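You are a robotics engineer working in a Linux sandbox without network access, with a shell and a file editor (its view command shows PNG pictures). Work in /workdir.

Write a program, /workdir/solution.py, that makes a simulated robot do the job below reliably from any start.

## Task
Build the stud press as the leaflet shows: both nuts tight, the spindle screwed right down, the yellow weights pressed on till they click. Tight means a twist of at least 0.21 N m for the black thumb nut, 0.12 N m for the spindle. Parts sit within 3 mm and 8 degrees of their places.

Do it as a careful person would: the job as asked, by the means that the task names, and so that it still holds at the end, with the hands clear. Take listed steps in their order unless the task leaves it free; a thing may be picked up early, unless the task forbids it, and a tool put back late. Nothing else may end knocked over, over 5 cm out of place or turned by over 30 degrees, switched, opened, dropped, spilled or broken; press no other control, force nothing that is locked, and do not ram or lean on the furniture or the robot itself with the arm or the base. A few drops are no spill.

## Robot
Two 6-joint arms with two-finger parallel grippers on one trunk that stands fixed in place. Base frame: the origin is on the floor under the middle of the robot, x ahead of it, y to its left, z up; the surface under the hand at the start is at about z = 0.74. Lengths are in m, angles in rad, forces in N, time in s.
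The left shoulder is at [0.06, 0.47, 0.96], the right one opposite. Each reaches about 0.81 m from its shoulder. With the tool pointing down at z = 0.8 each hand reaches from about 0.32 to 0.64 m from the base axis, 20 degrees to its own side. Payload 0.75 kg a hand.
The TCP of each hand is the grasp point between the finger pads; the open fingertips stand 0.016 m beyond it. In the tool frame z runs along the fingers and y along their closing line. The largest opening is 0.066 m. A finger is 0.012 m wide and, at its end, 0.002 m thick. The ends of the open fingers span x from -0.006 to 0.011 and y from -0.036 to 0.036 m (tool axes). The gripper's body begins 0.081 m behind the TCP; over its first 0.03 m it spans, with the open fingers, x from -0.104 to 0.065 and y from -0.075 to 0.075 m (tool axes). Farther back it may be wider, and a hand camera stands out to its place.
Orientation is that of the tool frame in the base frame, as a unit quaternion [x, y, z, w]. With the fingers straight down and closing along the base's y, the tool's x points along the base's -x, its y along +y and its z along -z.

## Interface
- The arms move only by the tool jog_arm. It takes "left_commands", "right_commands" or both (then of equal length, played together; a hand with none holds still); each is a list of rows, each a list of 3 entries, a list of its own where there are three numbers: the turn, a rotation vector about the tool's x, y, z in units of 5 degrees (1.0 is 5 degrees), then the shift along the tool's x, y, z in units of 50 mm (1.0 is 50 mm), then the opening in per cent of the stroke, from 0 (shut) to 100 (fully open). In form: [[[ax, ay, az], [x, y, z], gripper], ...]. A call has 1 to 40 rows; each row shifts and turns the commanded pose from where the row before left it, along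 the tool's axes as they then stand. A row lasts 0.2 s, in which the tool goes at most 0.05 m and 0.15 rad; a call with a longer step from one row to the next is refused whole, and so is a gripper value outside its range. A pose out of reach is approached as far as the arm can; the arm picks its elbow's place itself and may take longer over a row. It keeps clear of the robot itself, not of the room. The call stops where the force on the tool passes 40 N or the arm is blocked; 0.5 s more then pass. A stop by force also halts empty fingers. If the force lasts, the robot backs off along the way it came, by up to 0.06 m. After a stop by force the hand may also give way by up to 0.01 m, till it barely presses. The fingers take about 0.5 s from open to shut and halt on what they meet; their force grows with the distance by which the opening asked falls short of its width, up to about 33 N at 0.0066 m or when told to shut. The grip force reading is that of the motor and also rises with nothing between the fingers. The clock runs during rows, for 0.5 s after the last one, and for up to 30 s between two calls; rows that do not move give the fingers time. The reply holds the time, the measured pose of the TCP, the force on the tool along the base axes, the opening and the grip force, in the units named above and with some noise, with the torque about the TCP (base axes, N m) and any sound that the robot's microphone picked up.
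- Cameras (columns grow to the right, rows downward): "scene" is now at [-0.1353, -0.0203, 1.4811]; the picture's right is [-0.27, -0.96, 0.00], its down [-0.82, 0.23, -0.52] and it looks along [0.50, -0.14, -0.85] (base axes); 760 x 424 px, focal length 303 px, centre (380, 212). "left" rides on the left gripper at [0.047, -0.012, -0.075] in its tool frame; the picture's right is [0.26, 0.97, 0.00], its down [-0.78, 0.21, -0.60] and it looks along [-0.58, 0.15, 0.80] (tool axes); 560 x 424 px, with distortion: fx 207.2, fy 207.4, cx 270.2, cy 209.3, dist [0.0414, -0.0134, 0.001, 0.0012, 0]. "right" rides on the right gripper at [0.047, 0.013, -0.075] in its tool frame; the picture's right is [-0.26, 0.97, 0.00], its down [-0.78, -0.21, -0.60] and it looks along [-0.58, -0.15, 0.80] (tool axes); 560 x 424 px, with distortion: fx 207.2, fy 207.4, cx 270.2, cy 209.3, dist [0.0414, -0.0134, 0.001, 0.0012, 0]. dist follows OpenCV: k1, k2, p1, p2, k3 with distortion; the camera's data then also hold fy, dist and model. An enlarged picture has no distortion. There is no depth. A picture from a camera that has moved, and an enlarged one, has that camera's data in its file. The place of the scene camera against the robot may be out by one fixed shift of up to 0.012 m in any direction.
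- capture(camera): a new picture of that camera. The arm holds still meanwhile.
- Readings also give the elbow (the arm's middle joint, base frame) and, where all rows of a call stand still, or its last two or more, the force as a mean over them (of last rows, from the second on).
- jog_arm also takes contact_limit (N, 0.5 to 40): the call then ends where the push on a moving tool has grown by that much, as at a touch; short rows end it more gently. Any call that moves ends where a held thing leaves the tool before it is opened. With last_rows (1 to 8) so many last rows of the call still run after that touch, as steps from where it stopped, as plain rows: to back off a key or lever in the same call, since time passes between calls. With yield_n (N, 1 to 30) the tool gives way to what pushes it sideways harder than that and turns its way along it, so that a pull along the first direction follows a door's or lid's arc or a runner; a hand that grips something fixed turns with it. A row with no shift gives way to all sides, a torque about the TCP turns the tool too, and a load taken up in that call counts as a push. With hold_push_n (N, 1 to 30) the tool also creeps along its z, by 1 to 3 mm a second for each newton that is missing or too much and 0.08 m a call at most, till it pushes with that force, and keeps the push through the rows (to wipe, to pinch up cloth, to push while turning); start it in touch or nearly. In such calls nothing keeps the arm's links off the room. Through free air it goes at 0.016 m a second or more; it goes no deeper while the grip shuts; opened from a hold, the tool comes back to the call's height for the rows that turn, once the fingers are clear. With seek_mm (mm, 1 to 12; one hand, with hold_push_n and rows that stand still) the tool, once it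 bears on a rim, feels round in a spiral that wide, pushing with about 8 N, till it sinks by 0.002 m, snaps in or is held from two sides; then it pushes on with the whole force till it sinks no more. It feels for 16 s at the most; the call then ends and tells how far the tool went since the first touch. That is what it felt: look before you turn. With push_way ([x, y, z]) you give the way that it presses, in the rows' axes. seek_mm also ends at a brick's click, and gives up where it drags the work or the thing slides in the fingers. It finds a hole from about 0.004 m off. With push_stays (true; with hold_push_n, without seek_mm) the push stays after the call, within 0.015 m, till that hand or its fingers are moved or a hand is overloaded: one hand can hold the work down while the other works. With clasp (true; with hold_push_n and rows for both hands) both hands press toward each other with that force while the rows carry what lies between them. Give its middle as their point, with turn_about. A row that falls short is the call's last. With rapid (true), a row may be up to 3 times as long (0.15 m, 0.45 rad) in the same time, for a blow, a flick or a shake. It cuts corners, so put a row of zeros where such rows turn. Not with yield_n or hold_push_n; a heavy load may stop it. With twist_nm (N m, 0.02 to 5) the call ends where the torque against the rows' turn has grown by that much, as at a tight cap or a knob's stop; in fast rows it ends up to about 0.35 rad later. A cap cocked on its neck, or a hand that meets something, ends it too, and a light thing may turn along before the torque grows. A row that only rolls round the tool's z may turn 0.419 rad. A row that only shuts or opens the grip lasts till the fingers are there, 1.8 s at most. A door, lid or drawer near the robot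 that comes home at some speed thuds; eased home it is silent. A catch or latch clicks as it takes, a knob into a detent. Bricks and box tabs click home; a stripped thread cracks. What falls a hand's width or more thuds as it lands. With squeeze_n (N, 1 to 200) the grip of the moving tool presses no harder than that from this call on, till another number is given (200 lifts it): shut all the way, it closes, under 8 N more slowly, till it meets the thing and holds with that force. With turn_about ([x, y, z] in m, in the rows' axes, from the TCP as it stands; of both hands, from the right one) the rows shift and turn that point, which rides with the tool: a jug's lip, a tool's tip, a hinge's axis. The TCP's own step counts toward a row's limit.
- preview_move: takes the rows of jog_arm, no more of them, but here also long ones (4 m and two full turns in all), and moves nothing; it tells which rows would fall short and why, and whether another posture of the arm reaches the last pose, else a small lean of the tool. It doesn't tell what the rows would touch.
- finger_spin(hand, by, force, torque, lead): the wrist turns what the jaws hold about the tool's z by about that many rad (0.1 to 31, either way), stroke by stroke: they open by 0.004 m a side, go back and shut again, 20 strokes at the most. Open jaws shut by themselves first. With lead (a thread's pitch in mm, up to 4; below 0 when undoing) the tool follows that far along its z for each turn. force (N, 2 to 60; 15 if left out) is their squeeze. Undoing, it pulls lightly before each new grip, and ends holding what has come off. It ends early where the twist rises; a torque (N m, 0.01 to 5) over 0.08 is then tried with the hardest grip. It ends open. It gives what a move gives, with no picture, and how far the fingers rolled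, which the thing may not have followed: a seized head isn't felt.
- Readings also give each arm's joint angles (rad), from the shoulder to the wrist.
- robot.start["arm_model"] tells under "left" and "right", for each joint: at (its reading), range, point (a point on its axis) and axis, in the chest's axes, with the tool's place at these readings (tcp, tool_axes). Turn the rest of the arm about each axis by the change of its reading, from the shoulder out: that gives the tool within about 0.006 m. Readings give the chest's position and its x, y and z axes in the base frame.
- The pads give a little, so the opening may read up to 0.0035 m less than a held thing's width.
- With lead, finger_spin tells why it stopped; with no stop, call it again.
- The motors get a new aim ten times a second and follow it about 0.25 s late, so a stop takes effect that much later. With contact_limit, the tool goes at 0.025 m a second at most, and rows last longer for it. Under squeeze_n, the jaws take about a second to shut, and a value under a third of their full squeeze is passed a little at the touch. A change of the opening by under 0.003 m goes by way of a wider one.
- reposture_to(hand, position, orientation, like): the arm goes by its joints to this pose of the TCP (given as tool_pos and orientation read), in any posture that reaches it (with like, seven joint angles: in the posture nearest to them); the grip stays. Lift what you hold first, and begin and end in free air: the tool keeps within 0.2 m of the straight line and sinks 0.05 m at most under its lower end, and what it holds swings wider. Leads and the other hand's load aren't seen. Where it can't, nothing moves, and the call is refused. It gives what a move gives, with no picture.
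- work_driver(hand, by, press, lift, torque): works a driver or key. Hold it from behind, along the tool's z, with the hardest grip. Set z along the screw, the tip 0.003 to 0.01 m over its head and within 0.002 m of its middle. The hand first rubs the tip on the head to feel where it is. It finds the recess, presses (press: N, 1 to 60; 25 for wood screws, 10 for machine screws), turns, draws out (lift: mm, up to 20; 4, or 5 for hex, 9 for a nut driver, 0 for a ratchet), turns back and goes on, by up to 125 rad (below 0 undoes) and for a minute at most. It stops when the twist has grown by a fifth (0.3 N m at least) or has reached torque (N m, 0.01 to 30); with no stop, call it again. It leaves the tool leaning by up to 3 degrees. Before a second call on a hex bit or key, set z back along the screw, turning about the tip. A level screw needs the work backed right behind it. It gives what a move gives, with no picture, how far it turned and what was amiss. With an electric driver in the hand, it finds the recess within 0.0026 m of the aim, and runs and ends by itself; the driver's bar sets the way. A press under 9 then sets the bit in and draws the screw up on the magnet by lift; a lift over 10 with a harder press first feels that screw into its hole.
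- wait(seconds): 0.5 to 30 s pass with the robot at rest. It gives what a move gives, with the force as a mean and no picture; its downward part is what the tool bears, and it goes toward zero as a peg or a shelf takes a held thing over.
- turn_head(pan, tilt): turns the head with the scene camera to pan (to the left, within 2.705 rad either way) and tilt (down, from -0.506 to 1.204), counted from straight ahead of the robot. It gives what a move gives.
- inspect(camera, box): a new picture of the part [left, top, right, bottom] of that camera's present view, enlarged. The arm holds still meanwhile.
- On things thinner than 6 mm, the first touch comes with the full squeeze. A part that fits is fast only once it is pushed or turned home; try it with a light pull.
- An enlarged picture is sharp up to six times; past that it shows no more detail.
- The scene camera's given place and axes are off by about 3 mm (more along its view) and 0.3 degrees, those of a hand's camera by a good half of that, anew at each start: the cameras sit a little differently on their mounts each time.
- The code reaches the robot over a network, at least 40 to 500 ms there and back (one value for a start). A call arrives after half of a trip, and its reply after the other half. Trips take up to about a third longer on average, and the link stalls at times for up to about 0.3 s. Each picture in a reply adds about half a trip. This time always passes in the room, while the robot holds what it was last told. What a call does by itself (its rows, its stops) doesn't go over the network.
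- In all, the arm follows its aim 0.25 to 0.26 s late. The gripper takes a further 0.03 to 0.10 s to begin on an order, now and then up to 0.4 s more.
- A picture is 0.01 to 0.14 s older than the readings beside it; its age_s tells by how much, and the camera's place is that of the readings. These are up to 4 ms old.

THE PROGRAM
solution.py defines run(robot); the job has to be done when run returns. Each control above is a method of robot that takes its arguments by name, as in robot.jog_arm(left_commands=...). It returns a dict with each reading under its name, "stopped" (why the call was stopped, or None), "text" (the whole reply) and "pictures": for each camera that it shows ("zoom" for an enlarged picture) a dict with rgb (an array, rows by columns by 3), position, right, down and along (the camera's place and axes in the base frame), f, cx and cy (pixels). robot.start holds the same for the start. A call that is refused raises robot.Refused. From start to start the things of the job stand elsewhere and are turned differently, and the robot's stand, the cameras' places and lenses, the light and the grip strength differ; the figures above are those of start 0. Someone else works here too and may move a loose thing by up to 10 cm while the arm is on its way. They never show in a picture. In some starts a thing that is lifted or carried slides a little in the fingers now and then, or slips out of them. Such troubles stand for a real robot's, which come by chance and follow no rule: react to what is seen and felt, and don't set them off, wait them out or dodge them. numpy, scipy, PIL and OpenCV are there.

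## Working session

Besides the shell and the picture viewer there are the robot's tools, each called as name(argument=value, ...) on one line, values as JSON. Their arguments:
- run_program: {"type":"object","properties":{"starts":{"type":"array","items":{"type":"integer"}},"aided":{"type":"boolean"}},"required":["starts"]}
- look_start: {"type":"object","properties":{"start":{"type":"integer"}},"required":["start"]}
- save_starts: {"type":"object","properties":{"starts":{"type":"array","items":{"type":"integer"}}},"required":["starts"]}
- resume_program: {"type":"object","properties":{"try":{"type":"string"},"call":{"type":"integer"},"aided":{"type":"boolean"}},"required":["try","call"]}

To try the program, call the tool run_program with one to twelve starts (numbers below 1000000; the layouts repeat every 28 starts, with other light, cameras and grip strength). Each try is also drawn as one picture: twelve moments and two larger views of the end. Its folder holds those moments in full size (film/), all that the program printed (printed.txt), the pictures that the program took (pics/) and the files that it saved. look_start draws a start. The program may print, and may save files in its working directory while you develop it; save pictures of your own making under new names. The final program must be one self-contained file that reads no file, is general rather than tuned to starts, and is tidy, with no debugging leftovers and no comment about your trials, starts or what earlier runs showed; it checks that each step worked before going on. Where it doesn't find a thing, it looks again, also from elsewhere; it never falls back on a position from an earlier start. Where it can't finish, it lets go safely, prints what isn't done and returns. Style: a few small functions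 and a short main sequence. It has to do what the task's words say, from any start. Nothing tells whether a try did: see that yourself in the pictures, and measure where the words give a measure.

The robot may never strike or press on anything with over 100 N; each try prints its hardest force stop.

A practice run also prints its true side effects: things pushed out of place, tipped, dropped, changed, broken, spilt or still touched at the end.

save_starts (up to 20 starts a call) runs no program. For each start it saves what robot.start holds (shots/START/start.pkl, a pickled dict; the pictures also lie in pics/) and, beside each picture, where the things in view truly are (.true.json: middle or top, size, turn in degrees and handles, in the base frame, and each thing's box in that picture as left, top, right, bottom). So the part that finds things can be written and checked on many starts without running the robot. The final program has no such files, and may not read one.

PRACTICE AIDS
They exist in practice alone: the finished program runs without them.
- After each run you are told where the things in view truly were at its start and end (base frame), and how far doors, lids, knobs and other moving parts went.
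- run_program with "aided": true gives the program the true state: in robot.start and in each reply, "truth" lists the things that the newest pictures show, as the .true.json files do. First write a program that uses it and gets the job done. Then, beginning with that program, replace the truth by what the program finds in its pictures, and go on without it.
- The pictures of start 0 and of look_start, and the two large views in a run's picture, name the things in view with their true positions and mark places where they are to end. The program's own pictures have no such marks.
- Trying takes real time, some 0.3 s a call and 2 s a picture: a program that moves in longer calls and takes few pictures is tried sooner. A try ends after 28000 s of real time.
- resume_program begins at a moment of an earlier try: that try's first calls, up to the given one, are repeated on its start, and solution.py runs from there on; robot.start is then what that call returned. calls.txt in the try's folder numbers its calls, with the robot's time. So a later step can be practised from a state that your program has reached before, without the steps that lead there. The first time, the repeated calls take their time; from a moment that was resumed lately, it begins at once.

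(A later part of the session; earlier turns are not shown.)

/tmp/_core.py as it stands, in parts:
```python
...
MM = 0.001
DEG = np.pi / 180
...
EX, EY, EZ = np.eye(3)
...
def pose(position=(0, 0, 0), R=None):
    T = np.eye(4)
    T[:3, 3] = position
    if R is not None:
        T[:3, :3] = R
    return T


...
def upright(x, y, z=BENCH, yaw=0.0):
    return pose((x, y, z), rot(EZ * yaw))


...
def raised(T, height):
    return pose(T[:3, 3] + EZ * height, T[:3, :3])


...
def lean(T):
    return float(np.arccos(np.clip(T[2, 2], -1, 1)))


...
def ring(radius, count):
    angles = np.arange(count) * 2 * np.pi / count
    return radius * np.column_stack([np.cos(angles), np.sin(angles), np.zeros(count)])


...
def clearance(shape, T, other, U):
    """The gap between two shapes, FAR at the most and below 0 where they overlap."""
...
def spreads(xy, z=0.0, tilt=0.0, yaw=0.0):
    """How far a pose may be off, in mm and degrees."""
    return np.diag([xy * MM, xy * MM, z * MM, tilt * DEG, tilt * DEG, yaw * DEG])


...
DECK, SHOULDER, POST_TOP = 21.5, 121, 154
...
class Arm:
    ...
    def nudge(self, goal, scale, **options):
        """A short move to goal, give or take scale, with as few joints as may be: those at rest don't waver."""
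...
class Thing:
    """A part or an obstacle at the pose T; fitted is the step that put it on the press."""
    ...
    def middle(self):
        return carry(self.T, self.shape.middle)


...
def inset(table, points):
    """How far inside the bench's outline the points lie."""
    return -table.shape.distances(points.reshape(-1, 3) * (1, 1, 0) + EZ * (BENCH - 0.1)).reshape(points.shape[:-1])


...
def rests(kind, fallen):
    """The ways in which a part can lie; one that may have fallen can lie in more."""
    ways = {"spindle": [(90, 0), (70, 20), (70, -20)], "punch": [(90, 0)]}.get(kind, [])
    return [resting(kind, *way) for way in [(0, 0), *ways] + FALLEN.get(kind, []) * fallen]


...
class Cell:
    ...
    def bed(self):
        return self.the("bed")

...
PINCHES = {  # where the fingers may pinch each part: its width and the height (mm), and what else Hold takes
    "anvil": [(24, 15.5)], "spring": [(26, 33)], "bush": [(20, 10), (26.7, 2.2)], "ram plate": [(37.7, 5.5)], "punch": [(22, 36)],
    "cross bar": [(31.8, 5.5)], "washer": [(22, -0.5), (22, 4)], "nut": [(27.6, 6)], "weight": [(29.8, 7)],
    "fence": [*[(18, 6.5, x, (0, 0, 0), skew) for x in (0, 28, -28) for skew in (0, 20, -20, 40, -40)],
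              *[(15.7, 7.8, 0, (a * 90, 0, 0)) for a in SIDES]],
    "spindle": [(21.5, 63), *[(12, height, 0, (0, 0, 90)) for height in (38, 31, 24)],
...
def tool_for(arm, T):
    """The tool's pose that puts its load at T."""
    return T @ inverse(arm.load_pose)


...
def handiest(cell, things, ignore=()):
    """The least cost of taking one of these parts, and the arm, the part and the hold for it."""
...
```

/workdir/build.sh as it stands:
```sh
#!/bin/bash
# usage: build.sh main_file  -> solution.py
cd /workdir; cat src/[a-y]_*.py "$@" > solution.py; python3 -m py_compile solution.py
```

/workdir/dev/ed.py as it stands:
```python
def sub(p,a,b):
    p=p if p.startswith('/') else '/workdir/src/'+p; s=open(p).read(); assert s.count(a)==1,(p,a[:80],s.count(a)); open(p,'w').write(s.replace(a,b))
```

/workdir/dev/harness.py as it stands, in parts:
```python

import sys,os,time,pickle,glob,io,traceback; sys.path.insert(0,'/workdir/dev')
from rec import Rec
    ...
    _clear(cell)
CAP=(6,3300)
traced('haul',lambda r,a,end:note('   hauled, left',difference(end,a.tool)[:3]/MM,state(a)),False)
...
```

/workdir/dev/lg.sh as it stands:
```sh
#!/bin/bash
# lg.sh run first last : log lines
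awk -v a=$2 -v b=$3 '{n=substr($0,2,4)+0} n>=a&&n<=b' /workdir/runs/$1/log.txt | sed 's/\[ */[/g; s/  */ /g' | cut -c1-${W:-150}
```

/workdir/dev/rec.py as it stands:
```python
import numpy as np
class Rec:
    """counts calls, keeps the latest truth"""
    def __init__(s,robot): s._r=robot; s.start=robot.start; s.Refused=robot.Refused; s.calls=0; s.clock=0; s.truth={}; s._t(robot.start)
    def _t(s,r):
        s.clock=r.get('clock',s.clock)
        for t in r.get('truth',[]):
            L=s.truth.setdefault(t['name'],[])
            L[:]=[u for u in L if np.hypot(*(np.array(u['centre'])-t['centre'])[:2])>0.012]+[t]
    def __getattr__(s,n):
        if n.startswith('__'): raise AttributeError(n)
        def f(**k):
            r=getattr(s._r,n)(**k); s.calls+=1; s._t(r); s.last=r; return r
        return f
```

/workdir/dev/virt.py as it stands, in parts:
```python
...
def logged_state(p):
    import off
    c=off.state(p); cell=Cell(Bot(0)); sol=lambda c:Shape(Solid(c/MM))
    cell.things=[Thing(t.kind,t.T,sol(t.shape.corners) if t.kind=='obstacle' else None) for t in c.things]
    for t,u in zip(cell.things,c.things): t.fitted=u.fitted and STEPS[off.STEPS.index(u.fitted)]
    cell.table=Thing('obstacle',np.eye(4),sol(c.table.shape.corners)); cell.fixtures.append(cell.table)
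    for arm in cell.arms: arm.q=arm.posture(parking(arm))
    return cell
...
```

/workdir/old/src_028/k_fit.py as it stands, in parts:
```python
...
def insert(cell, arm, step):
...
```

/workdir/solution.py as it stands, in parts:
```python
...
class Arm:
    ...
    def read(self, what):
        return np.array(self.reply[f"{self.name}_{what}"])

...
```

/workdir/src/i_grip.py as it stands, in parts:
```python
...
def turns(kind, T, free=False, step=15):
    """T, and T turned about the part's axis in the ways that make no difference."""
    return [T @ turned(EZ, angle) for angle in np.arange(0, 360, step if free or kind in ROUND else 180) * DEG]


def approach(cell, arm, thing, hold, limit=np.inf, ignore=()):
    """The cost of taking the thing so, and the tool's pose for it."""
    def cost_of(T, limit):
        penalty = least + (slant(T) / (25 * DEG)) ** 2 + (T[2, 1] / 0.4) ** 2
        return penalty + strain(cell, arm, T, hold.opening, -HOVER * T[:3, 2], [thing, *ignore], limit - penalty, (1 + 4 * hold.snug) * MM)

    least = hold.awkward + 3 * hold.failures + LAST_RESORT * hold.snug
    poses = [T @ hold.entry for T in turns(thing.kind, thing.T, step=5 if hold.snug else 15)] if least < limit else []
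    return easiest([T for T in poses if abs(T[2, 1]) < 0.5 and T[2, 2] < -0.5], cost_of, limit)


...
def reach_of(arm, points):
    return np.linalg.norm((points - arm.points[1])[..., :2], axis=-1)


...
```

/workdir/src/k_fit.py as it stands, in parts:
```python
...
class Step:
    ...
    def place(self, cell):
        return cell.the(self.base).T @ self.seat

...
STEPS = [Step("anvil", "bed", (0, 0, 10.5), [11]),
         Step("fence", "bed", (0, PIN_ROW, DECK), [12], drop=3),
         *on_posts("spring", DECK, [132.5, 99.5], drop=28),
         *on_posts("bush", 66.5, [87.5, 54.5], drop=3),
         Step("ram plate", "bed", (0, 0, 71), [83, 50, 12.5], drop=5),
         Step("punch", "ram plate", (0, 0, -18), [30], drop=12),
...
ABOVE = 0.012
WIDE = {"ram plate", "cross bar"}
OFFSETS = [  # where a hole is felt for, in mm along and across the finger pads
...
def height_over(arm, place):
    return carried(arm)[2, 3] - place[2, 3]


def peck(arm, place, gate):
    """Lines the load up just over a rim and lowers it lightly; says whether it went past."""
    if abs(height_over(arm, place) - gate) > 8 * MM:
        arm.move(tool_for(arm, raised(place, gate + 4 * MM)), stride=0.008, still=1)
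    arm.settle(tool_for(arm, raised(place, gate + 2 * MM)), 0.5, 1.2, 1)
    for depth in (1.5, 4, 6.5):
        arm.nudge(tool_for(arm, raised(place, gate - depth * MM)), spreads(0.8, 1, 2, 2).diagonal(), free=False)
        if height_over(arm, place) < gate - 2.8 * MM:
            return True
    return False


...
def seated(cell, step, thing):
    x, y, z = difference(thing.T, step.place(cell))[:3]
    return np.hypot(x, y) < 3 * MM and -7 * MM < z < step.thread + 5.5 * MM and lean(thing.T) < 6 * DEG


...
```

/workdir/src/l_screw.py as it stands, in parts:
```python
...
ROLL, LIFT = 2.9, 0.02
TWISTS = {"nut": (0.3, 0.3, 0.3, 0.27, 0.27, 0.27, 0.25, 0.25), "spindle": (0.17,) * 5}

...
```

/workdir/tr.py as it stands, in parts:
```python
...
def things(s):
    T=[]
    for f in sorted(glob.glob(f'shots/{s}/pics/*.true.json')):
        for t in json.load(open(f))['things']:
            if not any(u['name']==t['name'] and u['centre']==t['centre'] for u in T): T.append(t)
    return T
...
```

```bash
cd /workdir && cat > /tmp/e5.py <<'E'
import sys; sys.path.insert(0,'/workdir/dev')
from ed import sub
sub('l_screw.py','(0.3, 0.3, 0.3, 0.27, 0.27, 0.27, 0.25, 0.25)','(0.3, 0.3, 0.3, 0.27, 0.27, 0.25, 0.25, 0.25, 0.23, 0.23, 0.23, 0.23)')
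sub('k_fit.py',"lean(thing.T) < 6 * DEG","lean(thing.T) < 7.5 * DEG")
sub('k_fit.py','''lowers it lightly; says whether it went past."""''','''lowers it lightly, with a wiggle if it goes half in; says whether it went past."""''')
sub('k_fit.py',"""    for depth in (1.5, 4, 6.5):
        arm.nudge(tool_for(arm, raised(place, gate - depth * MM)), spreads(0.8, 1, 2, 2).diagonal(), free=False)
        if height_over(arm, place) < gate - 2.8 * MM:
            return True
    return False""","""    for aim in PECKS:
        if aim[:2].any() and height_over(arm, place) > gate - 1.3 * MM:
            break
        arm.nudge(tool_for(arm, pose(aim) @ raised(place, gate)), spreads(0.8, 1, 2, 2).diagonal(), free=False)
        if height_over(arm, place) < gate - 2.8 * MM:
            return True
    return False""")
sub('k_fit.py',"""WIDE = {""","""PECKS = np.vstack([np.outer([-1.5, -4, -6.5], EZ), ring(1.6, 5)[[0, 2, 4, 1, 3]] - 6.5 * EZ]) * MM
WIDE = {""")
E
python3 /tmp/e5.py
cat > dev/t_drop.py <<'E'
from virt import *
rng=np.random.default_rng(int(os.environ.get('SEED',0)))
cells=[logged_state(p) for p in ('034_start21/s1596_survey','034_start20/s0433_survey','034_start25/s0458_survey')]
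for a in sys.argv[1:]:
    k,count=map(int,a.split(':')); step=STEPS[k]; kind=step.kind; res=[]; t0=time.time()
    while len(res)<count:
        n=rng.integers(3); c=cells[n]; c.things=[t for t in c.things if t.kind not in PINCHES]
        for s in STEPS[:k]:
            t=Thing(s.kind,s.place(c)); t.fitted=s; c.things.append(t)
        rs=rests(kind,True); r=rs[rng.integers(len(rs))]
        if kind=='spindle' and lean(r)<1.4 or kind=='punch' and lean(r)<1: continue
        x,y=rng.uniform(-.115,.115),rng.uniform(-.08,.09); deck=abs(x)<.08 and -.044<y<.056
        t=Thing(kind,c.bed.T@upright(x,y,DECK*MM*deck+0.0002,rng.uniform(0,6.283))@r)
        if min(clearance(t.shape,t.T,o.shape,o.T) for o in c.things)<0 or inset(c.table,t.middle[None])[0]<0.003: continue
        c.things.append(t); cost,f=handiest(c,[t])
        res.append((cost,f and f[2].snug,deck,int(n),round(x/MM),round(y/MM),round(lean(t.T)/DEG),(t.middle[:2]/MM).round().astype(int).tolist()))
    for deck in (True,False):
        R=[r for r in res if r[2]==deck]
        print(k,kind,'deck' if deck else 'beside',len(R),'plain',sum(c<np.inf and not s for c,s,*_ in R),'snug',sum(bool(s) and c<70 for c,s,*_ in R),'graze',sum(bool(s) and c>=70 for c,s,*_ in R),'none',[r[3:7] for r in R if r[0]==np.inf][:6],sum(r[0]==np.inf for r in R),'%.0fs'%(time.time()-t0))
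    sys.stdout.flush()
E
(timeout 570 ./py dev/t_drop.py 0:20 1:14 3:20 5:20 7:20 > /tmp/ra.txt 2>&1 &  timeout 570 ./py dev/t_drop.py 10:20 12:20 15:20 13:10 > /tmp/rb.txt 2>&1; wait); cat /tmp/ra.txt /tmp/rb.txt | cut -c1-220
```

```text
0 anvil deck 8 plain 7 snug 1 graze 0 none [] 0 72s
0 anvil beside 12 plain 10 snug 2 graze 0 none [] 0 72s
1 fence deck 9 plain 9 snug 0 graze 0 none [] 0 11s
1 fence beside 5 plain 5 snug 0 graze 0 none [] 0 11s
3 spring deck 9 plain 9 snug 0 graze 0 none [] 0 26s
3 spring beside 11 plain 9 snug 1 graze 1 none [] 0 26s
5 bush deck 11 plain 11 snug 0 graze 0 none [] 0 60s
5 bush beside 9 plain 9 snug 0 graze 0 none [] 0 60s
7 punch deck 3 plain 1 snug 2 graze 0 none [] 0 127s
7 punch beside 17 plain 13 snug 3 graze 1 none [] 0 127s
```

```bash
cd /workdir && cat > /tmp/e6.py <<'E'
import sys; sys.path.insert(0,'/workdir/dev')
from ed import sub
sub('i_grip.py',"""    poses = [T @ hold.entry for T in turns(thing.kind, thing.T, step=5 if hold.snug else 15)] if least < limit else []""",
"""    step = 5 if hold.snug and reach_of(arm, thing.middle) > 0.66 else 15
    poses = [T @ hold.entry for T in turns(thing.kind, thing.T, step=step)] if least < limit else []""")
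E
python3 /tmp/e6.py; grep -n "def clearance" -A14 src/c_shape.py; (timeout 500 ./py dev/t_drop.py 10:14 > /tmp/ra.txt 2>&1 &  timeout 500 ./py dev/t_drop.py  15:14 12:14 13:8 > /tmp/rb.txt 2>&1; wait); cat /tmp/ra.txt /tmp/rb.txt | cut -c1-220
```

```text
159:def clearance(shape, T, other, U):
160-    """The gap between two shapes, FAR at the most and below 0 where they overlap."""
161-    between = inverse(T) @ U
162-    middle = carry(between, other.middle)
163-    if norm(middle - middle.clip(shape.low, shape.high)) > other.radius + FAR:
164-        return FAR
165-    return min(shape.distance(carry(between, other.skin)), other.distance(carry(inverse(between), shape.skin)))
166-
167-
168-class Edges:
169-    """How sharply a view changes across the outline of a shape, at steps along each normal."""
170-    STEP = 0.5
171-
172-    def __init__(self, shape, T, view, others, reach):
173-        points, tangents = shape.outline(T, view, others)
10 washer deck 5 plain 3 snug 0 graze 2 none [] 0 324s
10 washer beside 9 plain 7 snug 2 graze 0 none [] 0 324s
15 weight deck 3 plain 2 snug 0 graze 1 none [] 0 167s
15 weight beside 11 plain 8 snug 3 graze 0 none [] 0 167s
12 nut deck 1 plain 0 snug 0 graze 0 none [(0, 20, 14, 90)] 1 66s
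12 nut beside 13 plain 11 snug 1 graze 0 none [(2, -3, 88, 90)] 1 66s
13 spindle deck 3 plain 3 snug 0 graze 0 none [] 0 16s
13 spindle beside 5 plain 5 snug 0 graze 0 none [] 0 16s
```

```bash
cd /workdir && sed -i 's/^CAP=(6,3300)/CAP=(7,3500)/' dev/harness.py && ./build.sh dev/harness.py && rm -rf old/src_039 && cp -r src old/src_039 && python3 -c "import ast;ast.parse(open('solution.py').read())"
```

```text
(no output)
```

run_program(starts=[26,27,45,48,49,50,53,30])

```text
start 26: the program ran to its end; ended at 1510 s after 1203 calls; force stops 0; side effects: none; picture: runs/039_start26/film.png
truly, at the start (base frame, m): press bed middle [0.496, -0.009, 0.817], turned -90.0 degrees; black anvil die middle [0.566, 0.152, 0.783], turned -86.0 degrees; white fence bar middle [0.376, -0.122, 0.748], turned 137.0 degrees; ram plate middle [0.393, 0.308, 0.746], turned 89.0 degrees; steel punch die middle [0.297, 0.25, 0.765], turned -92.0 degrees; blue cross bar middle [0.469, 0.197, 0.748], turned -95.0 degrees; red rubber spring middle [0.32, -0.264, 0.762], turned -53.0 degrees; brass guide bush middle [0.303, -0.101, 0.748], turned -45.0 degrees; thick washer middle [0.434, -0.393, 0.755], turned -70.0 degrees; red rubber spring middle [0.538, -0.192, 0.762], turned -124.0 degrees; brass guide bush middle [0.357, -0.001, 0.748], turned -39.0 degrees; thick washer middle [0.486, -0.374, 0.755], turned -70.0 degrees; black thumb nut middle [0.324, -0.206, 0.747], turned 39.0 degrees; black thumb nut middle [0.398, -0.195, 0.747], turned -141.0 degrees; spindle middle [0.544, 0.367, 0.751], turned -115.0 degrees; yellow fly weight middle [0.502, -0.292, 0.753], turned 76.0 degrees
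truly, at the end (base frame, m): press bed middle [0.346, 0.006, 0.817], turned -64.0 degrees; black anvil die middle [0.34, 0.003, 0.763], turned -145.0 degrees; white fence bar middle [0.379, 0.023, 0.77], turned 117.0 degrees; ram plate middle [0.34, 0.005, 0.818], turned 116.0 degrees; steel punch die middle [0.34, 0.005, 0.819], turned -126.0 degrees; blue cross bar middle [0.34, 0.004, 0.87], turned -64.0 degrees; red rubber spring middle [0.365, -0.048, 0.784], turned -27.0 degrees; brass guide bush middle [0.366, -0.048, 0.815], turned -34.0 degrees; red rubber spring middle [0.315, 0.056, 0.784], turned -83.0 degrees; black thumb nut middle [0.366, -0.049, 0.887], turned 16.0 degrees; black thumb nut middle [0.315, 0.056, 0.887], turned -117.0 degrees; spindle middle [0.34, 0.004, 0.887], turned 118.0 degrees; yellow fly weight middle [0.363, -0.039, 0.929], turned 14.0 degrees; yellow fly weight middle [0.318, 0.046, 0.929], turned 123.0 degrees; neck section middle [0.35, -0.54, 0.75], turned -60.0 degrees; hip section middle [0.36, -0.66, 0.758], turned -90.0 degrees
That didn't work: the bush isn't where it was
The press is built.

start 27: the program ran to its end; ended at 2220 s after 1214 calls; force stops 0; side effects: none; picture: runs/039_start27/film.png
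truly, at the start (base frame, m): press bed middle [0.458, 0.011, 0.817], turned -92.0 degrees; black anvil die middle [0.477, 0.207, 0.783], turned -96.0 degrees; white fence bar middle [0.288, 0.119, 0.748], turned 13.0 degrees; ram plate middle [0.29, 0.242, 0.746], turned -87.0 degrees; steel punch die middle [0.331, 0.349, 0.765], turned 94.0 degrees; blue cross bar middle [0.379, 0.234, 0.748], turned -102.0 degrees; red rubber spring middle [0.44, -0.184, 0.762], turned 132.0 degrees; brass guide bush middle [0.559, -0.265, 0.748], turned -114.0 degrees; thick washer middle [0.284, -0.313, 0.755], turned -121.0 degrees; red rubber spring middle [0.361, -0.043, 0.762], turned 115.0 degrees; brass guide bush middle [0.596, -0.012, 0.748], turned -98.0 degrees; thick washer middle [0.332, -0.342, 0.755], turned -121.0 degrees; black thumb nut middle [0.284, 0.02, 0.747], turned 125.0 degrees; black thumb nut middle [0.246, -0.162, 0.747], turned 122.0 degrees; spindle middle [0.49, 0.347, 0.787], turned -6.0 degrees; yellow fly weight middle [0.397, -0.126, 0.753], turned -109.0 degrees
truly, at the end (base frame, m): press bed middle [0.345, 0.013, 0.817], turned -68.0 degrees; black anvil die middle [0.34, 0.011, 0.763], turned -98.0 degrees; white fence bar middle [0.381, 0.027, 0.77], turned -69.0 degrees; ram plate middle [0.34, 0.011, 0.818], turned 112.0 degrees; steel punch die middle [0.34, 0.011, 0.819], turned 55.0 degrees; blue cross bar middle [0.339, 0.011, 0.87], turned -68.0 degrees; red rubber spring middle [0.318, 0.065, 0.784], turned 168.0 degrees; red rubber spring middle [0.361, -0.043, 0.784], turned 120.0 degrees; brass guide bush middle [0.361, -0.043, 0.815], turned -140.0 degrees; black thumb nut middle [0.318, 0.065, 0.887], turned 113.0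 degrees; black thumb nut middle [0.361, -0.043, 0.887], turned 64.0 degrees; spindle middle [0.339, 0.011, 0.886], turned -68.0 degrees; yellow fly weight middle [0.357, -0.034, 0.929], turned -164.0 degrees; yellow fly weight middle [0.321, 0.055, 0.929], turned -20.0 degrees; neck section middle [0.3, -0.49, 0.75], turned -60.0 degrees; hip section middle [0.31, -0.61, 0.758], turned -90.0 degrees
That didn't work: the fence doesn't sit right
The press is built.

start 45: the program ran to its end; ended at 1888 s after 1296 calls; force stops 0; side effects: none; picture: runs/039_start45/film.png
truly, at the start (base frame, m): press bed middle [0.486, 0.014, 0.817], turned -98.0 degrees; black anvil die middle [0.493, 0.178, 0.783], turned -91.0 degrees; white fence bar middle [0.343, 0.058, 0.748], turned 17.0 degrees; ram plate middle [0.277, 0.182, 0.746], turned 82.0 degrees; steel punch die middle [0.331, 0.313, 0.765], turned -118.0 degrees; blue cross bar middle [0.344, 0.183, 0.748], turned -85.0 degrees; red rubber spring middle [0.334, -0.166, 0.762], turned 66.0 degrees; brass guide bush middle [0.672, -0.223, 0.748], turned 174.0 degrees; thick washer middle [0.365, -0.314, 0.755], turned -84.0 degrees; red rubber spring middle [0.627, -0.264, 0.762], turned 0.0 degrees; brass guide bush middle [0.466, -0.124, 0.748], turned 121.0 degrees; thick washer middle [0.421, -0.308, 0.755], turned -84.0 degrees; black thumb nut middle [0.312, -0.018, 0.747], turned -124.0 degrees; black thumb nut middle [0.451, -0.19, 0.747], turned 36.0 degrees; spindle middle [0.457, 0.328, 0.776], turned -81.0 degrees; yellow fly weight middle [0.547, -0.129, 0.753], turned 160.0 degrees
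truly, at the end (base frame, m): press bed middle [0.306, -0.026, 0.817], turned -177.0 degrees; black anvil die middle [0.306, -0.02, 0.763], turned -41.0 degrees; white fence bar middle [0.308, -0.063, 0.77], turned 3.0 degrees; ram plate middle [0.307, -0.02, 0.818], turned 4.0 degrees; blue cross bar middle [0.307, -0.021, 0.87], turned 3.0 degrees; red rubber spring middle [0.249, -0.023, 0.784], turned 4.0 degrees; red rubber spring middle [0.364, -0.016, 0.784], turned 4.0 degrees; thick washer middle [0.364, -0.018, 0.878], turned -117.0 degrees; black thumb nut middle [0.248, -0.023, 0.887], turned -138.0 degrees; black thumb nut middle [0.364, -0.017, 0.887], turned 21.0 degrees; spindle middle [0.307, -0.021, 0.886], turned 169.0 degrees; yellow fly weight middle [0.354, -0.03, 0.929], turned 136.0 degrees; yellow fly weight middle [0.26, -0.012, 0.929], turned -102.0 degrees; neck section middle [0.3, -0.49, 0.75], turned -60.0 degrees; hip section middle [0.31, -0.61, 0.758], turned -90.0 degrees; rib section middle [0.41, -0.48, 0.754], turned -110.0 degrees
That didn't work: the spring slipped out of the fingers
The press is built.

start 48: the program ran to its end; ended at 1765 s after 1269 calls; force stops 0; side effects: none; picture: runs/039_start48/film.png
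truly, at the start (base frame, m): press bed middle [0.522, -0.064, 0.817], turned -100.0 degrees; black anvil die middle [0.567, 0.118, 0.783], turned -95.0 degrees; white fence bar middle [0.327, 0.032, 0.748], turned 176.0 degrees; ram plate middle [0.333, 0.184, 0.746], turned -94.0 degrees; steel punch die middle [0.377, 0.123, 0.765], turned 77.0 degrees; blue cross bar middle [0.467, 0.184, 0.748], turned -66.0 degrees; red rubber spring middle [0.476, -0.394, 0.762], turned -168.0 degrees; brass guide bush middle [0.682, -0.091, 0.748], turned -13.0 degrees; thick washer middle [0.372, -0.332, 0.755], turned -89.0 degrees; red rubber spring middle [0.637, -0.21, 0.762], turned -110.0 degrees; brass guide bush middle [0.396, -0.132, 0.748], turned -27.0 degrees; thick washer middle [0.428, -0.33, 0.755], turned -89.0 degrees; black thumb nut middle [0.325, -0.176, 0.747], turned -86.0 degrees; black thumb nut middle [0.536, -0.246, 0.747], turned -103.0 degrees; spindle middle [0.524, 0.348, 0.751], turned -129.0 degrees; yellow fly weight middle [0.533, -0.334, 0.753], turned -127.0 degrees
truly, at the end (base frame, m): press bed middle [0.321, -0.01, 0.817], turned 103.0 degrees; black anvil die middle [0.327, -0.008, 0.763], turned -5.0 degrees; white fence bar middle [0.285, -0.018, 0.77], turned 103.0 degrees; ram plate middle [0.327, -0.008, 0.818], turned 103.0 degrees; steel punch die middle [0.326, -0.009, 0.819], turned 74.0 degrees; blue cross bar middle [0.327, -0.009, 0.87], turned -77.0 degrees; red rubber spring middle [0.313, 0.048, 0.784], turned -111.0 degrees; thick washer middle [0.314, 0.048, 0.878], turned 43.0 degrees; red rubber spring middle [0.34, -0.064, 0.784], turned -113.0 degrees; brass guide bush middle [0.34, -0.064, 0.815],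 turned -24.0 degrees; black thumb nut middle [0.314, 0.048, 0.887], turned -40.0 degrees; black thumb nut middle [0.34, -0.065, 0.887], turned -127.0 degrees; spindle middle [0.327, -0.009, 0.887], turned 107.0 degrees; yellow fly weight middle [0.341, -0.055, 0.929], turned -29.0 degrees; yellow fly weight middle [0.313, 0.037, 0.929], turned 27.0 degrees; neck section middle [0.35, -0.54, 0.75], turned -60.0 degrees
That didn't work: the anvil slipped out of the fingers
The press is built.

start 49: the program ran to its end; ended at 2676 s after 1498 calls; force stops 0; side effects: none; picture: runs/039_start49/film.png
truly, at the start (base frame, m): press bed middle [0.565, -0.066, 0.817], turned -117.0 degrees; black anvil die middle [0.604, 0.082, 0.783], turned -93.0 degrees; white fence bar middle [0.409, -0.068, 0.748], turned 45.0 degrees; ram plate middle [0.366, 0.185, 0.746], turned -92.0 degrees; steel punch die middle [0.35, 0.178, 0.777], turned -24.0 degrees; blue cross bar middle [0.455, 0.151, 0.748], turned 72.0 degrees; red rubber spring middle [0.484, -0.317, 0.762], turned -6.0 degrees; brass guide bush middle [0.371, -0.259, 0.748], turned -161.0 degrees; thick washer middle [0.475, -0.426, 0.755], turned -65.0 degrees; red rubber spring middle [0.352, -0.478, 0.762], turned 152.0 degrees; brass guide bush middle [0.578, -0.215, 0.748], turned 177.0 degrees; thick washer middle [0.525, -0.402, 0.755], turned -65.0 degrees; black thumb nut middle [0.446, -0.179, 0.747], turned -3.0 degrees; black thumb nut middle [0.442, -0.26, 0.747], turned -153.0 degrees; spindle middle [0.638, 0.273, 0.751], turned 87.0 degrees; yellow fly weight middle [0.605, -0.305, 0.753], turned -132.0 degrees
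truly, at the end (base frame, m): press bed middle [0.363, 0.005, 0.817], turned 95.0 degrees; black anvil die middle [0.369, 0.006, 0.763], turned -6.0 degrees; white fence bar middle [0.326, 0.001, 0.77], turned 94.0 degrees; ram plate middle [0.37, 0.006, 0.818], turned 95.0 degrees; steel punch die middle [0.37, 0.007, 0.819], turned -34.0 degrees; blue cross bar middle [0.37, 0.006, 0.87], turned -85.0 degrees; red rubber spring middle [0.374, -0.052, 0.784], turned 30.0 degrees; red rubber spring middle [0.364, 0.063, 0.784], turned 113.0 degrees; brass guide bush middle [0.374, -0.052, 0.815], turned 168.0 degrees; black thumb nut middle [0.364, 0.064, 0.887], turned 56.0 degrees; black thumb nut middle [0.374, -0.052, 0.887], turned -178.0 degrees; spindle middle [0.37, 0.006, 0.887], turned 89.0 degrees; yellow fly weight middle [0.369, -0.042, 0.929], turned -43.0 degrees; yellow fly weight middle [0.371, 0.054, 0.929], turned 57.0 degrees; neck section middle [0.4, -0.59, 0.75], turned -60.0 degrees
That didn't work: the punch isn't where it was
That didn't work: the punch isn't where it was
That didn't work: the punch isn't where it was
That didn't work: the punch isn't where it was
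That didn't work: the punch isn't where it was
The press is built.

start 50: the program ran to its end; ended at 1616 s after 1215 calls; force stops 0; side effects: none; picture: runs/039_start50/film.png
truly, at the start (base frame, m): press bed middle [0.379, -0.092, 0.817], turned 78.0 degrees; black anvil die middle [0.49, 0.06, 0.783], turned -64.0 degrees; white fence bar middle [0.264, 0.182, 0.748], turned 94.0 degrees; ram plate middle [0.337, 0.131, 0.746], turned -100.0 degrees; steel punch die middle [0.506, 0.02, 0.765], turned -15.0 degrees; blue cross bar middle [0.251, -0.103, 0.748], turned -81.0 degrees; red rubber spring middle [0.644, -0.242, 0.762], turned -86.0 degrees; brass guide bush middle [0.282, -0.438, 0.748], turned -73.0 degrees; thick washer middle [0.273, -0.382, 0.755], turned -80.0 degrees; red rubber spring middle [0.368, -0.225, 0.762], turned 64.0 degrees; brass guide bush middle [0.437, -0.322, 0.748], turned 81.0 degrees; thick washer middle [0.328, -0.373, 0.755], turned -80.0 degrees; black thumb nut middle [0.285, -0.218, 0.747], turned -9.0 degrees; black thumb nut middle [0.523, -0.196, 0.747], turned 70.0 degrees; spindle middle [0.538, 0.334, 0.751], turned -94.0 degrees; yellow fly weight middle [0.456, -0.393, 0.753], turned 25.0 degrees
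truly, at the end (base frame, m): press bed middle [0.314, -0.008, 0.817], turned 124.0 degrees; black anvil die middle [0.319, -0.005, 0.763], turned -101.0 degrees; white fence bar middle [0.282, -0.029, 0.77], turned 124.0 degrees; ram plate middle [0.319, -0.004, 0.818], turned -56.0 degrees; steel punch die middle [0.319, -0.004, 0.819], turned 64.0 degrees; blue cross bar middle [0.319, -0.003, 0.87], turned 124.0 degrees; red rubber spring middle [0.352, -0.052, 0.784], turned -68.0 degrees; brass guide bush middle [0.286, 0.043, 0.815], turned -114.0 degrees; thick washer middle [0.286, 0.043, 0.878], turned -146.0 degrees; red rubber spring middle [0.287, 0.043, 0.784], turned 128.0 degrees; brass guide bush middle [0.352, -0.052, 0.815], turned 69.0 degrees; thick washer middle [0.352, -0.052, 0.878], turned -101.0 degrees; black thumb nut middle [0.352, -0.052, 0.887], turned -37.0 degrees; black thumb nut middle [0.286, 0.043, 0.887], turned 73.0 degrees; spindle middle [0.319, -0.003, 0.886], turned 125.0 degrees; yellow fly weight middle [0.291, 0.036, 0.929], turned -32.0 degrees
That didn't work: the fence isn't where it was
The press is built.

start 53: the program ran to its end; ended at 836 s after 441 calls; force stops 0; side effects: none; picture: runs/039_start53/film.png
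truly, at the start (base frame, m): press bed middle [0.381, 0.148, 0.817], turned 79.0 degrees; black anvil die middle [0.523, 0.277, 0.783], turned -92.0 degrees; white fence bar middle [0.259, -0.048, 0.748], turned -80.0 degrees; ram plate middle [0.262, 0.338, 0.746], turned 103.0 degrees; steel punch die middle [0.339, 0.33, 0.765], turned -132.0 degrees; blue cross bar middle [0.385, 0.471, 0.748], turned 113.0 degrees; red rubber spring middle [0.586, -0.09, 0.762], turned -110.0 degrees; brass guide bush middle [0.656, 0.07, 0.748], turned 9.0 degrees; thick washer middle [0.251, -0.202, 0.755], turned -119.0 degrees; red rubber spring middle [0.548, 0.084, 0.762], turned -97.0 degrees; brass guide bush middle [0.51, -0.127, 0.748], turned -10.0 degrees; thick washer middle [0.3, -0.229, 0.755], turned -119.0 degrees; black thumb nut middle [0.325, 0.0, 0.747], turned -25.0 degrees; black thumb nut middle [0.369, -0.097, 0.747], turned -150.0 degrees; spindle middle [0.482, 0.473, 0.751], turned -177.0 degrees; yellow fly weight middle [0.444, -0.193, 0.753], turned 53.0 degrees
truly, at the end (base frame, m): press bed middle [0.303, -0.015, 0.817], turned 78.0 degrees; black anvil die middle [0.309, -0.016, 0.763], turned -133.0 degrees; white fence bar middle [0.266, -0.006, 0.77], turned 78.0 degrees; ram plate middle [0.262, 0.338, 0.746], turned 103.0 degrees; steel punch die middle [0.339, 0.33, 0.765], turned -132.0 degrees; blue cross bar middle [0.385, 0.471, 0.748], turned 113.0 degrees; red rubber spring middle [0.321, 0.04, 0.784], turned -85.0 degrees; brass guide bush middle [0.704, 0.086, 0.748], turned 0.0 degrees; thick washer middle [0.251, -0.202, 0.755], turned -119.0 degrees; red rubber spring middle [0.296, -0.073, 0.785], turned -126.0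 degrees; brass guide bush middle [0.296, -0.072, 0.815], turned -8.0 degrees; thick washer middle [0.3, -0.229, 0.755], turned -119.0 degrees; black thumb nut middle [0.415, 0.285, 0.747], turned 5.0 degrees; black thumb nut middle [0.369, -0.097, 0.747], turned -150.0 degrees; spindle middle [0.482, 0.473, 0.751], turned -177.0 degrees; yellow fly weight middle [0.444, -0.193, 0.753], turned 53.0 degrees
That didn't work: the bush can't be taken as planned
That didn't work: neither hand can take the bush
That didn't work: neither hand can take the bush
That didn't work: neither hand can take the bush
That didn't work: neither hand can take the bush
That didn't work: neither hand can take the bush
That didn't work: neither hand can take the bush
That didn't work: neither hand can take the bush
dev cap reached

start 30: the program ran to its end; ended at 1898 s after 1222 calls; force stops 0; side effects: none; picture: runs/039_start30/film.png
truly, at the start (base frame, m): press bed middle [0.462, -0.124, 0.817], turned -79.0 degrees; black anvil die middle [0.529, 0.1, 0.783], turned -89.0 degrees; white fence bar middle [0.303, -0.077, 0.748], turned 151.0 degrees; ram plate middle [0.314, 0.188, 0.746], turned -99.0 degrees; steel punch die middle [0.455, 0.051, 0.765], turned 58.0 degrees; blue cross bar middle [0.384, 0.114, 0.748], turned -95.0 degrees; red rubber spring middle [0.303, -0.215, 0.762], turned 68.0 degrees; brass guide bush middle [0.587, -0.144, 0.748], turned 51.0 degrees; thick washer middle [0.325, -0.456, 0.755], turned -72.0 degrees; red rubber spring middle [0.406, -0.332, 0.762], turned 147.0 degrees; brass guide bush middle [0.288, -0.157, 0.748], turned 67.0 degrees; thick washer middle [0.379, -0.438, 0.755], turned -72.0 degrees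; black thumb nut middle [0.305, -0.296, 0.747], turned -158.0 degrees; black thumb nut middle [0.435, -0.274, 0.747], turned 3.0 degrees; spindle middle [0.476, 0.314, 0.751], turned 27.0 degrees; yellow fly weight middle [0.458, -0.466, 0.753], turned -145.0 degrees
truly, at the end (base frame, m): press bed middle [0.308, -0.006, 0.817], turned -88.0 degrees; black anvil die middle [0.302, -0.007, 0.763], turned -164.0 degrees; white fence bar middle [0.345, -0.005, 0.77], turned 92.0 degrees; ram plate middle [0.302, -0.007, 0.818], turned 92.0 degrees; steel punch die middle [0.303, -0.007, 0.819], turned 44.0 degrees; blue cross bar middle [0.302, -0.007, 0.87], turned 92.0 degrees; red rubber spring middle [0.3, 0.052, 0.784], turned 114.0 degrees; thick washer middle [0.304, -0.065, 0.878], turned -58.0 degrees; red rubber spring middle [0.304, -0.064, 0.784], turned 178.0 degrees; brass guide bush middle [0.3, 0.052, 0.815], turned -143.0 degrees; thick washer middle [0.301, 0.052, 0.878], turned -118.0 degrees; black thumb nut middle [0.304, -0.064, 0.887], turned 156.0 degrees; black thumb nut middle [0.3, 0.052, 0.887], turned 92.0 degrees; spindle middle [0.302, -0.007, 0.887], turned 80.0 degrees; yellow fly weight middle [0.293, -0.054, 0.929], turned -66.0 degrees; yellow fly weight middle [0.31, 0.041, 0.929], turned -35.0 degrees
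That didn't work: the fence isn't where it was
The press is built.
```

```bash
cd /workdir && grep -n "TROUBLE" runs/039_start53/log.txt | head -2; n=$(grep -m1 "TROUBLE" runs/039_start53/log.txt | sed 's/^\[ *\([0-9]*\).*/\1/'); W=170 dev/lg.sh 039_start53 $((n-14)) $((n+22)) | cut -c1-170; ls runs/039_start53 | grep -E "^[sv]0(3[6-9]|40)" | tr '\n' ' '
```

```text
105:[ 374    633] TROUBLE pick Trouble("the bush can't be taken as planned")
113:[ 387    646] TROUBLE shift Trouble('neither hand can take the bush')
[364 584] peck 54.5 True [-0.2 -0.4 48.7] [-0.5 0.8 -0. ] F [-1. -3.6 0.6] T [-60. -10. 0.] gap 18.6 
[365 586] home 0.0 [0.4 0.4 -0. ] [-0. 0. 0.2] F [-1. -1.8 7.1] T [-170. 60. -20.] gap 18.6 False
[370 590] align bed [310.5 -19.2 740.7] lean 0.3 d [-0.3 -0.2 0.7] [0.2 -0.2 -0.1] q 0.53
[370 590] measure bush [297.8 -75.2 806.9] lean 0.5 d [0.1 0.2 0.4] [-0. -0.5 -0. ] q 0.55
[370 590] DONE step4:bush cpu 111 real 791
[370 590] > do_step step5:bush
[370 590] > shift [bush@[659, 62, 740]] [[L hold-7~0w20 0.7234] [L hold7~0w20 0.7366] [R hold-7~0w20 0.782]]
[370 590] > pick L bush@[659, 62, 740] hold-52~3w20
[374 633] measure bush [708.6 77.1 739.3] lean 0.0 d [49.4 15.1 -0.7] [0. 0. 0.] q 0.47
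[374 633] TROUBLE pick Trouble("the bush can't be taken as planned")
[374 633] > clear_hands
[380 646] > survey
[387 646] follow_bed bed [310.8 -19.9 740. ] lean 0.0 d [0.2 -0.7 0. ] [0. 0. 0.] q 0.54
[387 646] find bed 0.36 (array([310.3, -20. , 740. ]), 0)
[387 646] bed bed@[311, -19, 740] 77 lacks [] clutter 10
[387 646] > do_step step5:bush
[387 646] > shift [bush@[709, 77, 739]] [[L hold-7~0w20 0.7234] [L hold7~0w20 0.7366] [R hold-7~0w20 0.782]]
[387 646] TROUBLE shift Trouble('neither hand can take the bush')
[387 646] > clear_hands
[389 676] > survey
[396 676] follow_bed bed [310.8 -19.9 740. ] lean 0.0 d [0.2 -0.7 0. ] [0. 0. 0.] q 0.54
[396 676] find bed 0.36 (array([310.3, -20. , 740. ]), 0)
[396 676] bed bed@[311, -19, 740] 77 lacks [] clutter 10
[396 676] > do_step step5:bush
[396 676] > shift [bush@[709, 77, 739]] [[L hold-7~0w20 0.7234] [L hold7~0w20 0.7366] [R hold-7~0w20 0.782]]
[396 676] TROUBLE shift Trouble('neither hand can take the bush')
[396 676] > clear_hands
s0374_trouble.pkl s0387_survey.pkl s0387_trouble.pkl s0396_survey.pkl s0396_trouble.pkl s0405_survey.pkl s0405_trouble.pkl v0370_align_bed.pkl v0370_measure_bush.pkl v0374_measure_bush.pkl v0387_follow_bed_bed.pkl v0396_follow_bed_bed.pkl v0405_follow_bed_bed.pkl 
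```

```bash
cd /workdir && for s in 26 27 49 50 30; do echo "== $s"; grep -B5 -A0 "TROUBLE" runs/039_start$s/log.txt | cut -c1-150 | grep -v '^--' | tail -32; done
```

```text
== 26
[  42     69]   bed bed@[497, -9, 740] -90 lacks [] clutter 5
[  42     69] > do_step step0:anvil
[  42     69] > shift [cross bar@[476, 197, 740] bush@[364, -2, 740]]
[  42     69] > pick L bush@[364, -2, 740] hold0~0w20
[  45     97]     measure bush [357.2   2.6 740. ] lean 0.0 d [-6.8  4.3  0. ] [0. 0. 0.] q 0.08
[  45     97] TROUBLE pick Trouble("the bush isn't where it was")
== 27
[ 319    646]     align bed [342.2   6.3 739.5] lean 0.0 d [-0.6 -0.6 -0.5] [-0.  -0.  -0.5] q 0.52
[ 327    658]    peck 12.0 True [1.2 0.5 6.1] [-0.3  0.1 -0. ] F [-2.2  4.   1. ] T [-70. -30.  10.] gap 16.9 
[ 328    659]    home 3.0 [ 2.7 -0.4  3.9] [ 0.  -0.3  0.1] F [-4.1  5.9  0.5] T [-30.   0. -50.] gap 16.9  False
[ 333    664]     align bed [340.5   6.3 735.4] lean 0.3 d [-1.8  0.  -4.6] [-0.  -0.3  0.4] q 0.51
[ 333    664]     measure fence [385.3  21.8 765.9] lean 0.4 d [1.7 0.3 4.4] [-0.1  0.4  0.3] q 0.58
[ 333    664] TROUBLE do_step Trouble("the fence doesn't sit right")
== 49
[ 198    543]   bed bed@[415, -40, 740] 155 lacks [] clutter 5
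[ 198    543] > shift [cross bar@[454, 155, 740] ram plate@[364, 188, 740]]
[ 198    543] > pick L punch@[348, 181, 752] hold0~0w22
[ 201    556]     measure punch [348.6 181.7 752. ] lean 0.0 d [0.5 0.7 0. ] [0. 0. 0.] q 0.45
[ 204    558]     measure punch [348.7 181.5 752. ] lean 0.0 d [ 0.  -0.2  0. ] [0. 0. 0.] q 0.42
[ 204    558] TROUBLE pick Trouble("the punch isn't where it was")
[ 225    607] > do_step step0:anvil
[ 225    607] > shift [cross bar@[454, 155, 740] ram plate@[364, 188, 740]]
[ 225    607] > pick L punch@[348, 181, 752] hold0~0w22
[ 228    626]     measure punch [348.6 181.6 752. ] lean 0.0 d [0.5 0.6 0. ] [0. 0. 0.] q 0.46
[ 231    628]     measure punch [348.6 181.7 752. ] lean 0.0 d [0.  0.1 0. ] [0. 0. 0.] q 0.42
[ 231    628] TROUBLE pick Trouble("the punch isn't where it was")
[ 280    802] > do_step step0:anvil
[ 280    802] > shift [cross bar@[454, 155, 740] ram plate@[364, 188, 740]]
[ 280    802] > pick L punch@[347, 181, 752] hold0~0w22
[ 284    815]     measure punch [348.6 181.6 752. ] lean 0.0 d [1.2 0.3 0. ] [0. 0. 0.] q 0.44
[ 287    817]     measure punch [348.7 181.4 752. ] lean 0.0 d [ 0.1 -0.1  0. ] [0. 0. 0.] q 0.42
[ 287    817] TROUBLE pick Trouble("the punch isn't where it was")
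[ 312    884] > do_step step0:anvil
[ 312    884] > shift [cross bar@[454, 155, 740] ram plate@[364, 188, 740]]
[ 312    884] > pick L punch@[348, 181, 752] hold0~0w22
[ 315    901]     measure punch [348.5 181.5 752. ] lean 0.0 d [0.4 0.4 0. ] [0. 0. 0.] q 0.46
[ 318    904]     measure punch [348.9 182.  752. ] lean 0.0 d [0.3 0.5 0. ] [0. 0. 0.] q 0.37
[ 318    904] TROUBLE pick Trouble("the punch isn't where it was")
[ 345    977] > do_step step0:anvil
[ 345    977] > shift [cross bar@[454, 155, 740] ram plate@[364, 188, 740]]
[ 345    977] > pick L punch@[348, 181, 752] hold0~0w22
[ 348    994]     measure punch [348.6 181.6 752. ] lean 0.0 d [0.6 0.5 0. ] [0. 0. 0.] q 0.46
[ 351    996]     measure punch [348.8 181.6 752. ] lean 0.0 d [ 0.2 -0.   0. ] [0. 0. 0.] q 0.42
[ 351    996] TROUBLE pick Trouble("the punch isn't where it was")
== 50
[ 177    271] DONE step0:anvil cpu 56 real 393
[ 177    271] > do_step step1:fence
[ 177    271] > pick L fence@[267, 183, 740] hold0~0w18
[ 180    280]     measure fence [267.2 183.  740. ] lean 0.0 d [ 0.1 -0.1  0. ] [0.  0.  0.1] q 0.68
[ 183    282]     measure fence [268.3 183.  740. ] lean 0.0 d [ 1.1 -0.1  0. ] [ 0.   0.  -0.9] q 0.12
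[ 183    282] TROUBLE pick Trouble("the fence isn't where it was")
== 30
[  63    130]     check_load bush [ 357.9 -221.8  767.4] lean 0.4 d [ 0.  -0.  -0.1] [-0.2  0.2  0. ] q 0.51
[  70    136]     measure bush [ 359.4 -220.7  740. ] lean 0.0 d [-0.4  0.1  0. ] [0. 0. 0.] q 0.64
[  70    136] > shift [fence@[296, -77, 740]]
[  70    136] > pick R fence@[296, -77, 740] hold0~0w18
[  73    144]     measure fence [297.4 -81.5 740. ] lean 0.0 d [ 1.4 -4.2  0. ] [0.  0.  3.8] q 0.06
[  73    144] TROUBLE pick Trouble("the fence isn't where it was")
```

```bash
cd /workdir; ls; wc -l src/*.py; cat build.sh; ls runs | tail -12
```

```text
__pycache__
build.sh
dev
old
ortho.py
pics
py
runs
sheet.py
shots
solution.py
src
start0
tr.py
   113 src/a_math.py
   197 src/b_view.py
   246 src/c_shape.py
    56 src/d_parts.py
   277 src/e_arm.py
    51 src/f_calib.py
   240 src/g_find.py
   258 src/h_cell.py
   318 src/i_grip.py
   173 src/j_bed.py
   190 src/k_fit.py
    97 src/l_screw.py
    63 src/m_main.py
  2279 total
#!/bin/bash
# usage: build.sh main_file  -> solution.py
cd /workdir; cat src/[a-y]_*.py "$@" > solution.py; python3 -m py_compile solution.py
034_start25
035_start20
037_start25
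038_start25
039_start26
039_start27
039_start30
039_start45
039_start48
039_start49
039_start50
039_start53
```

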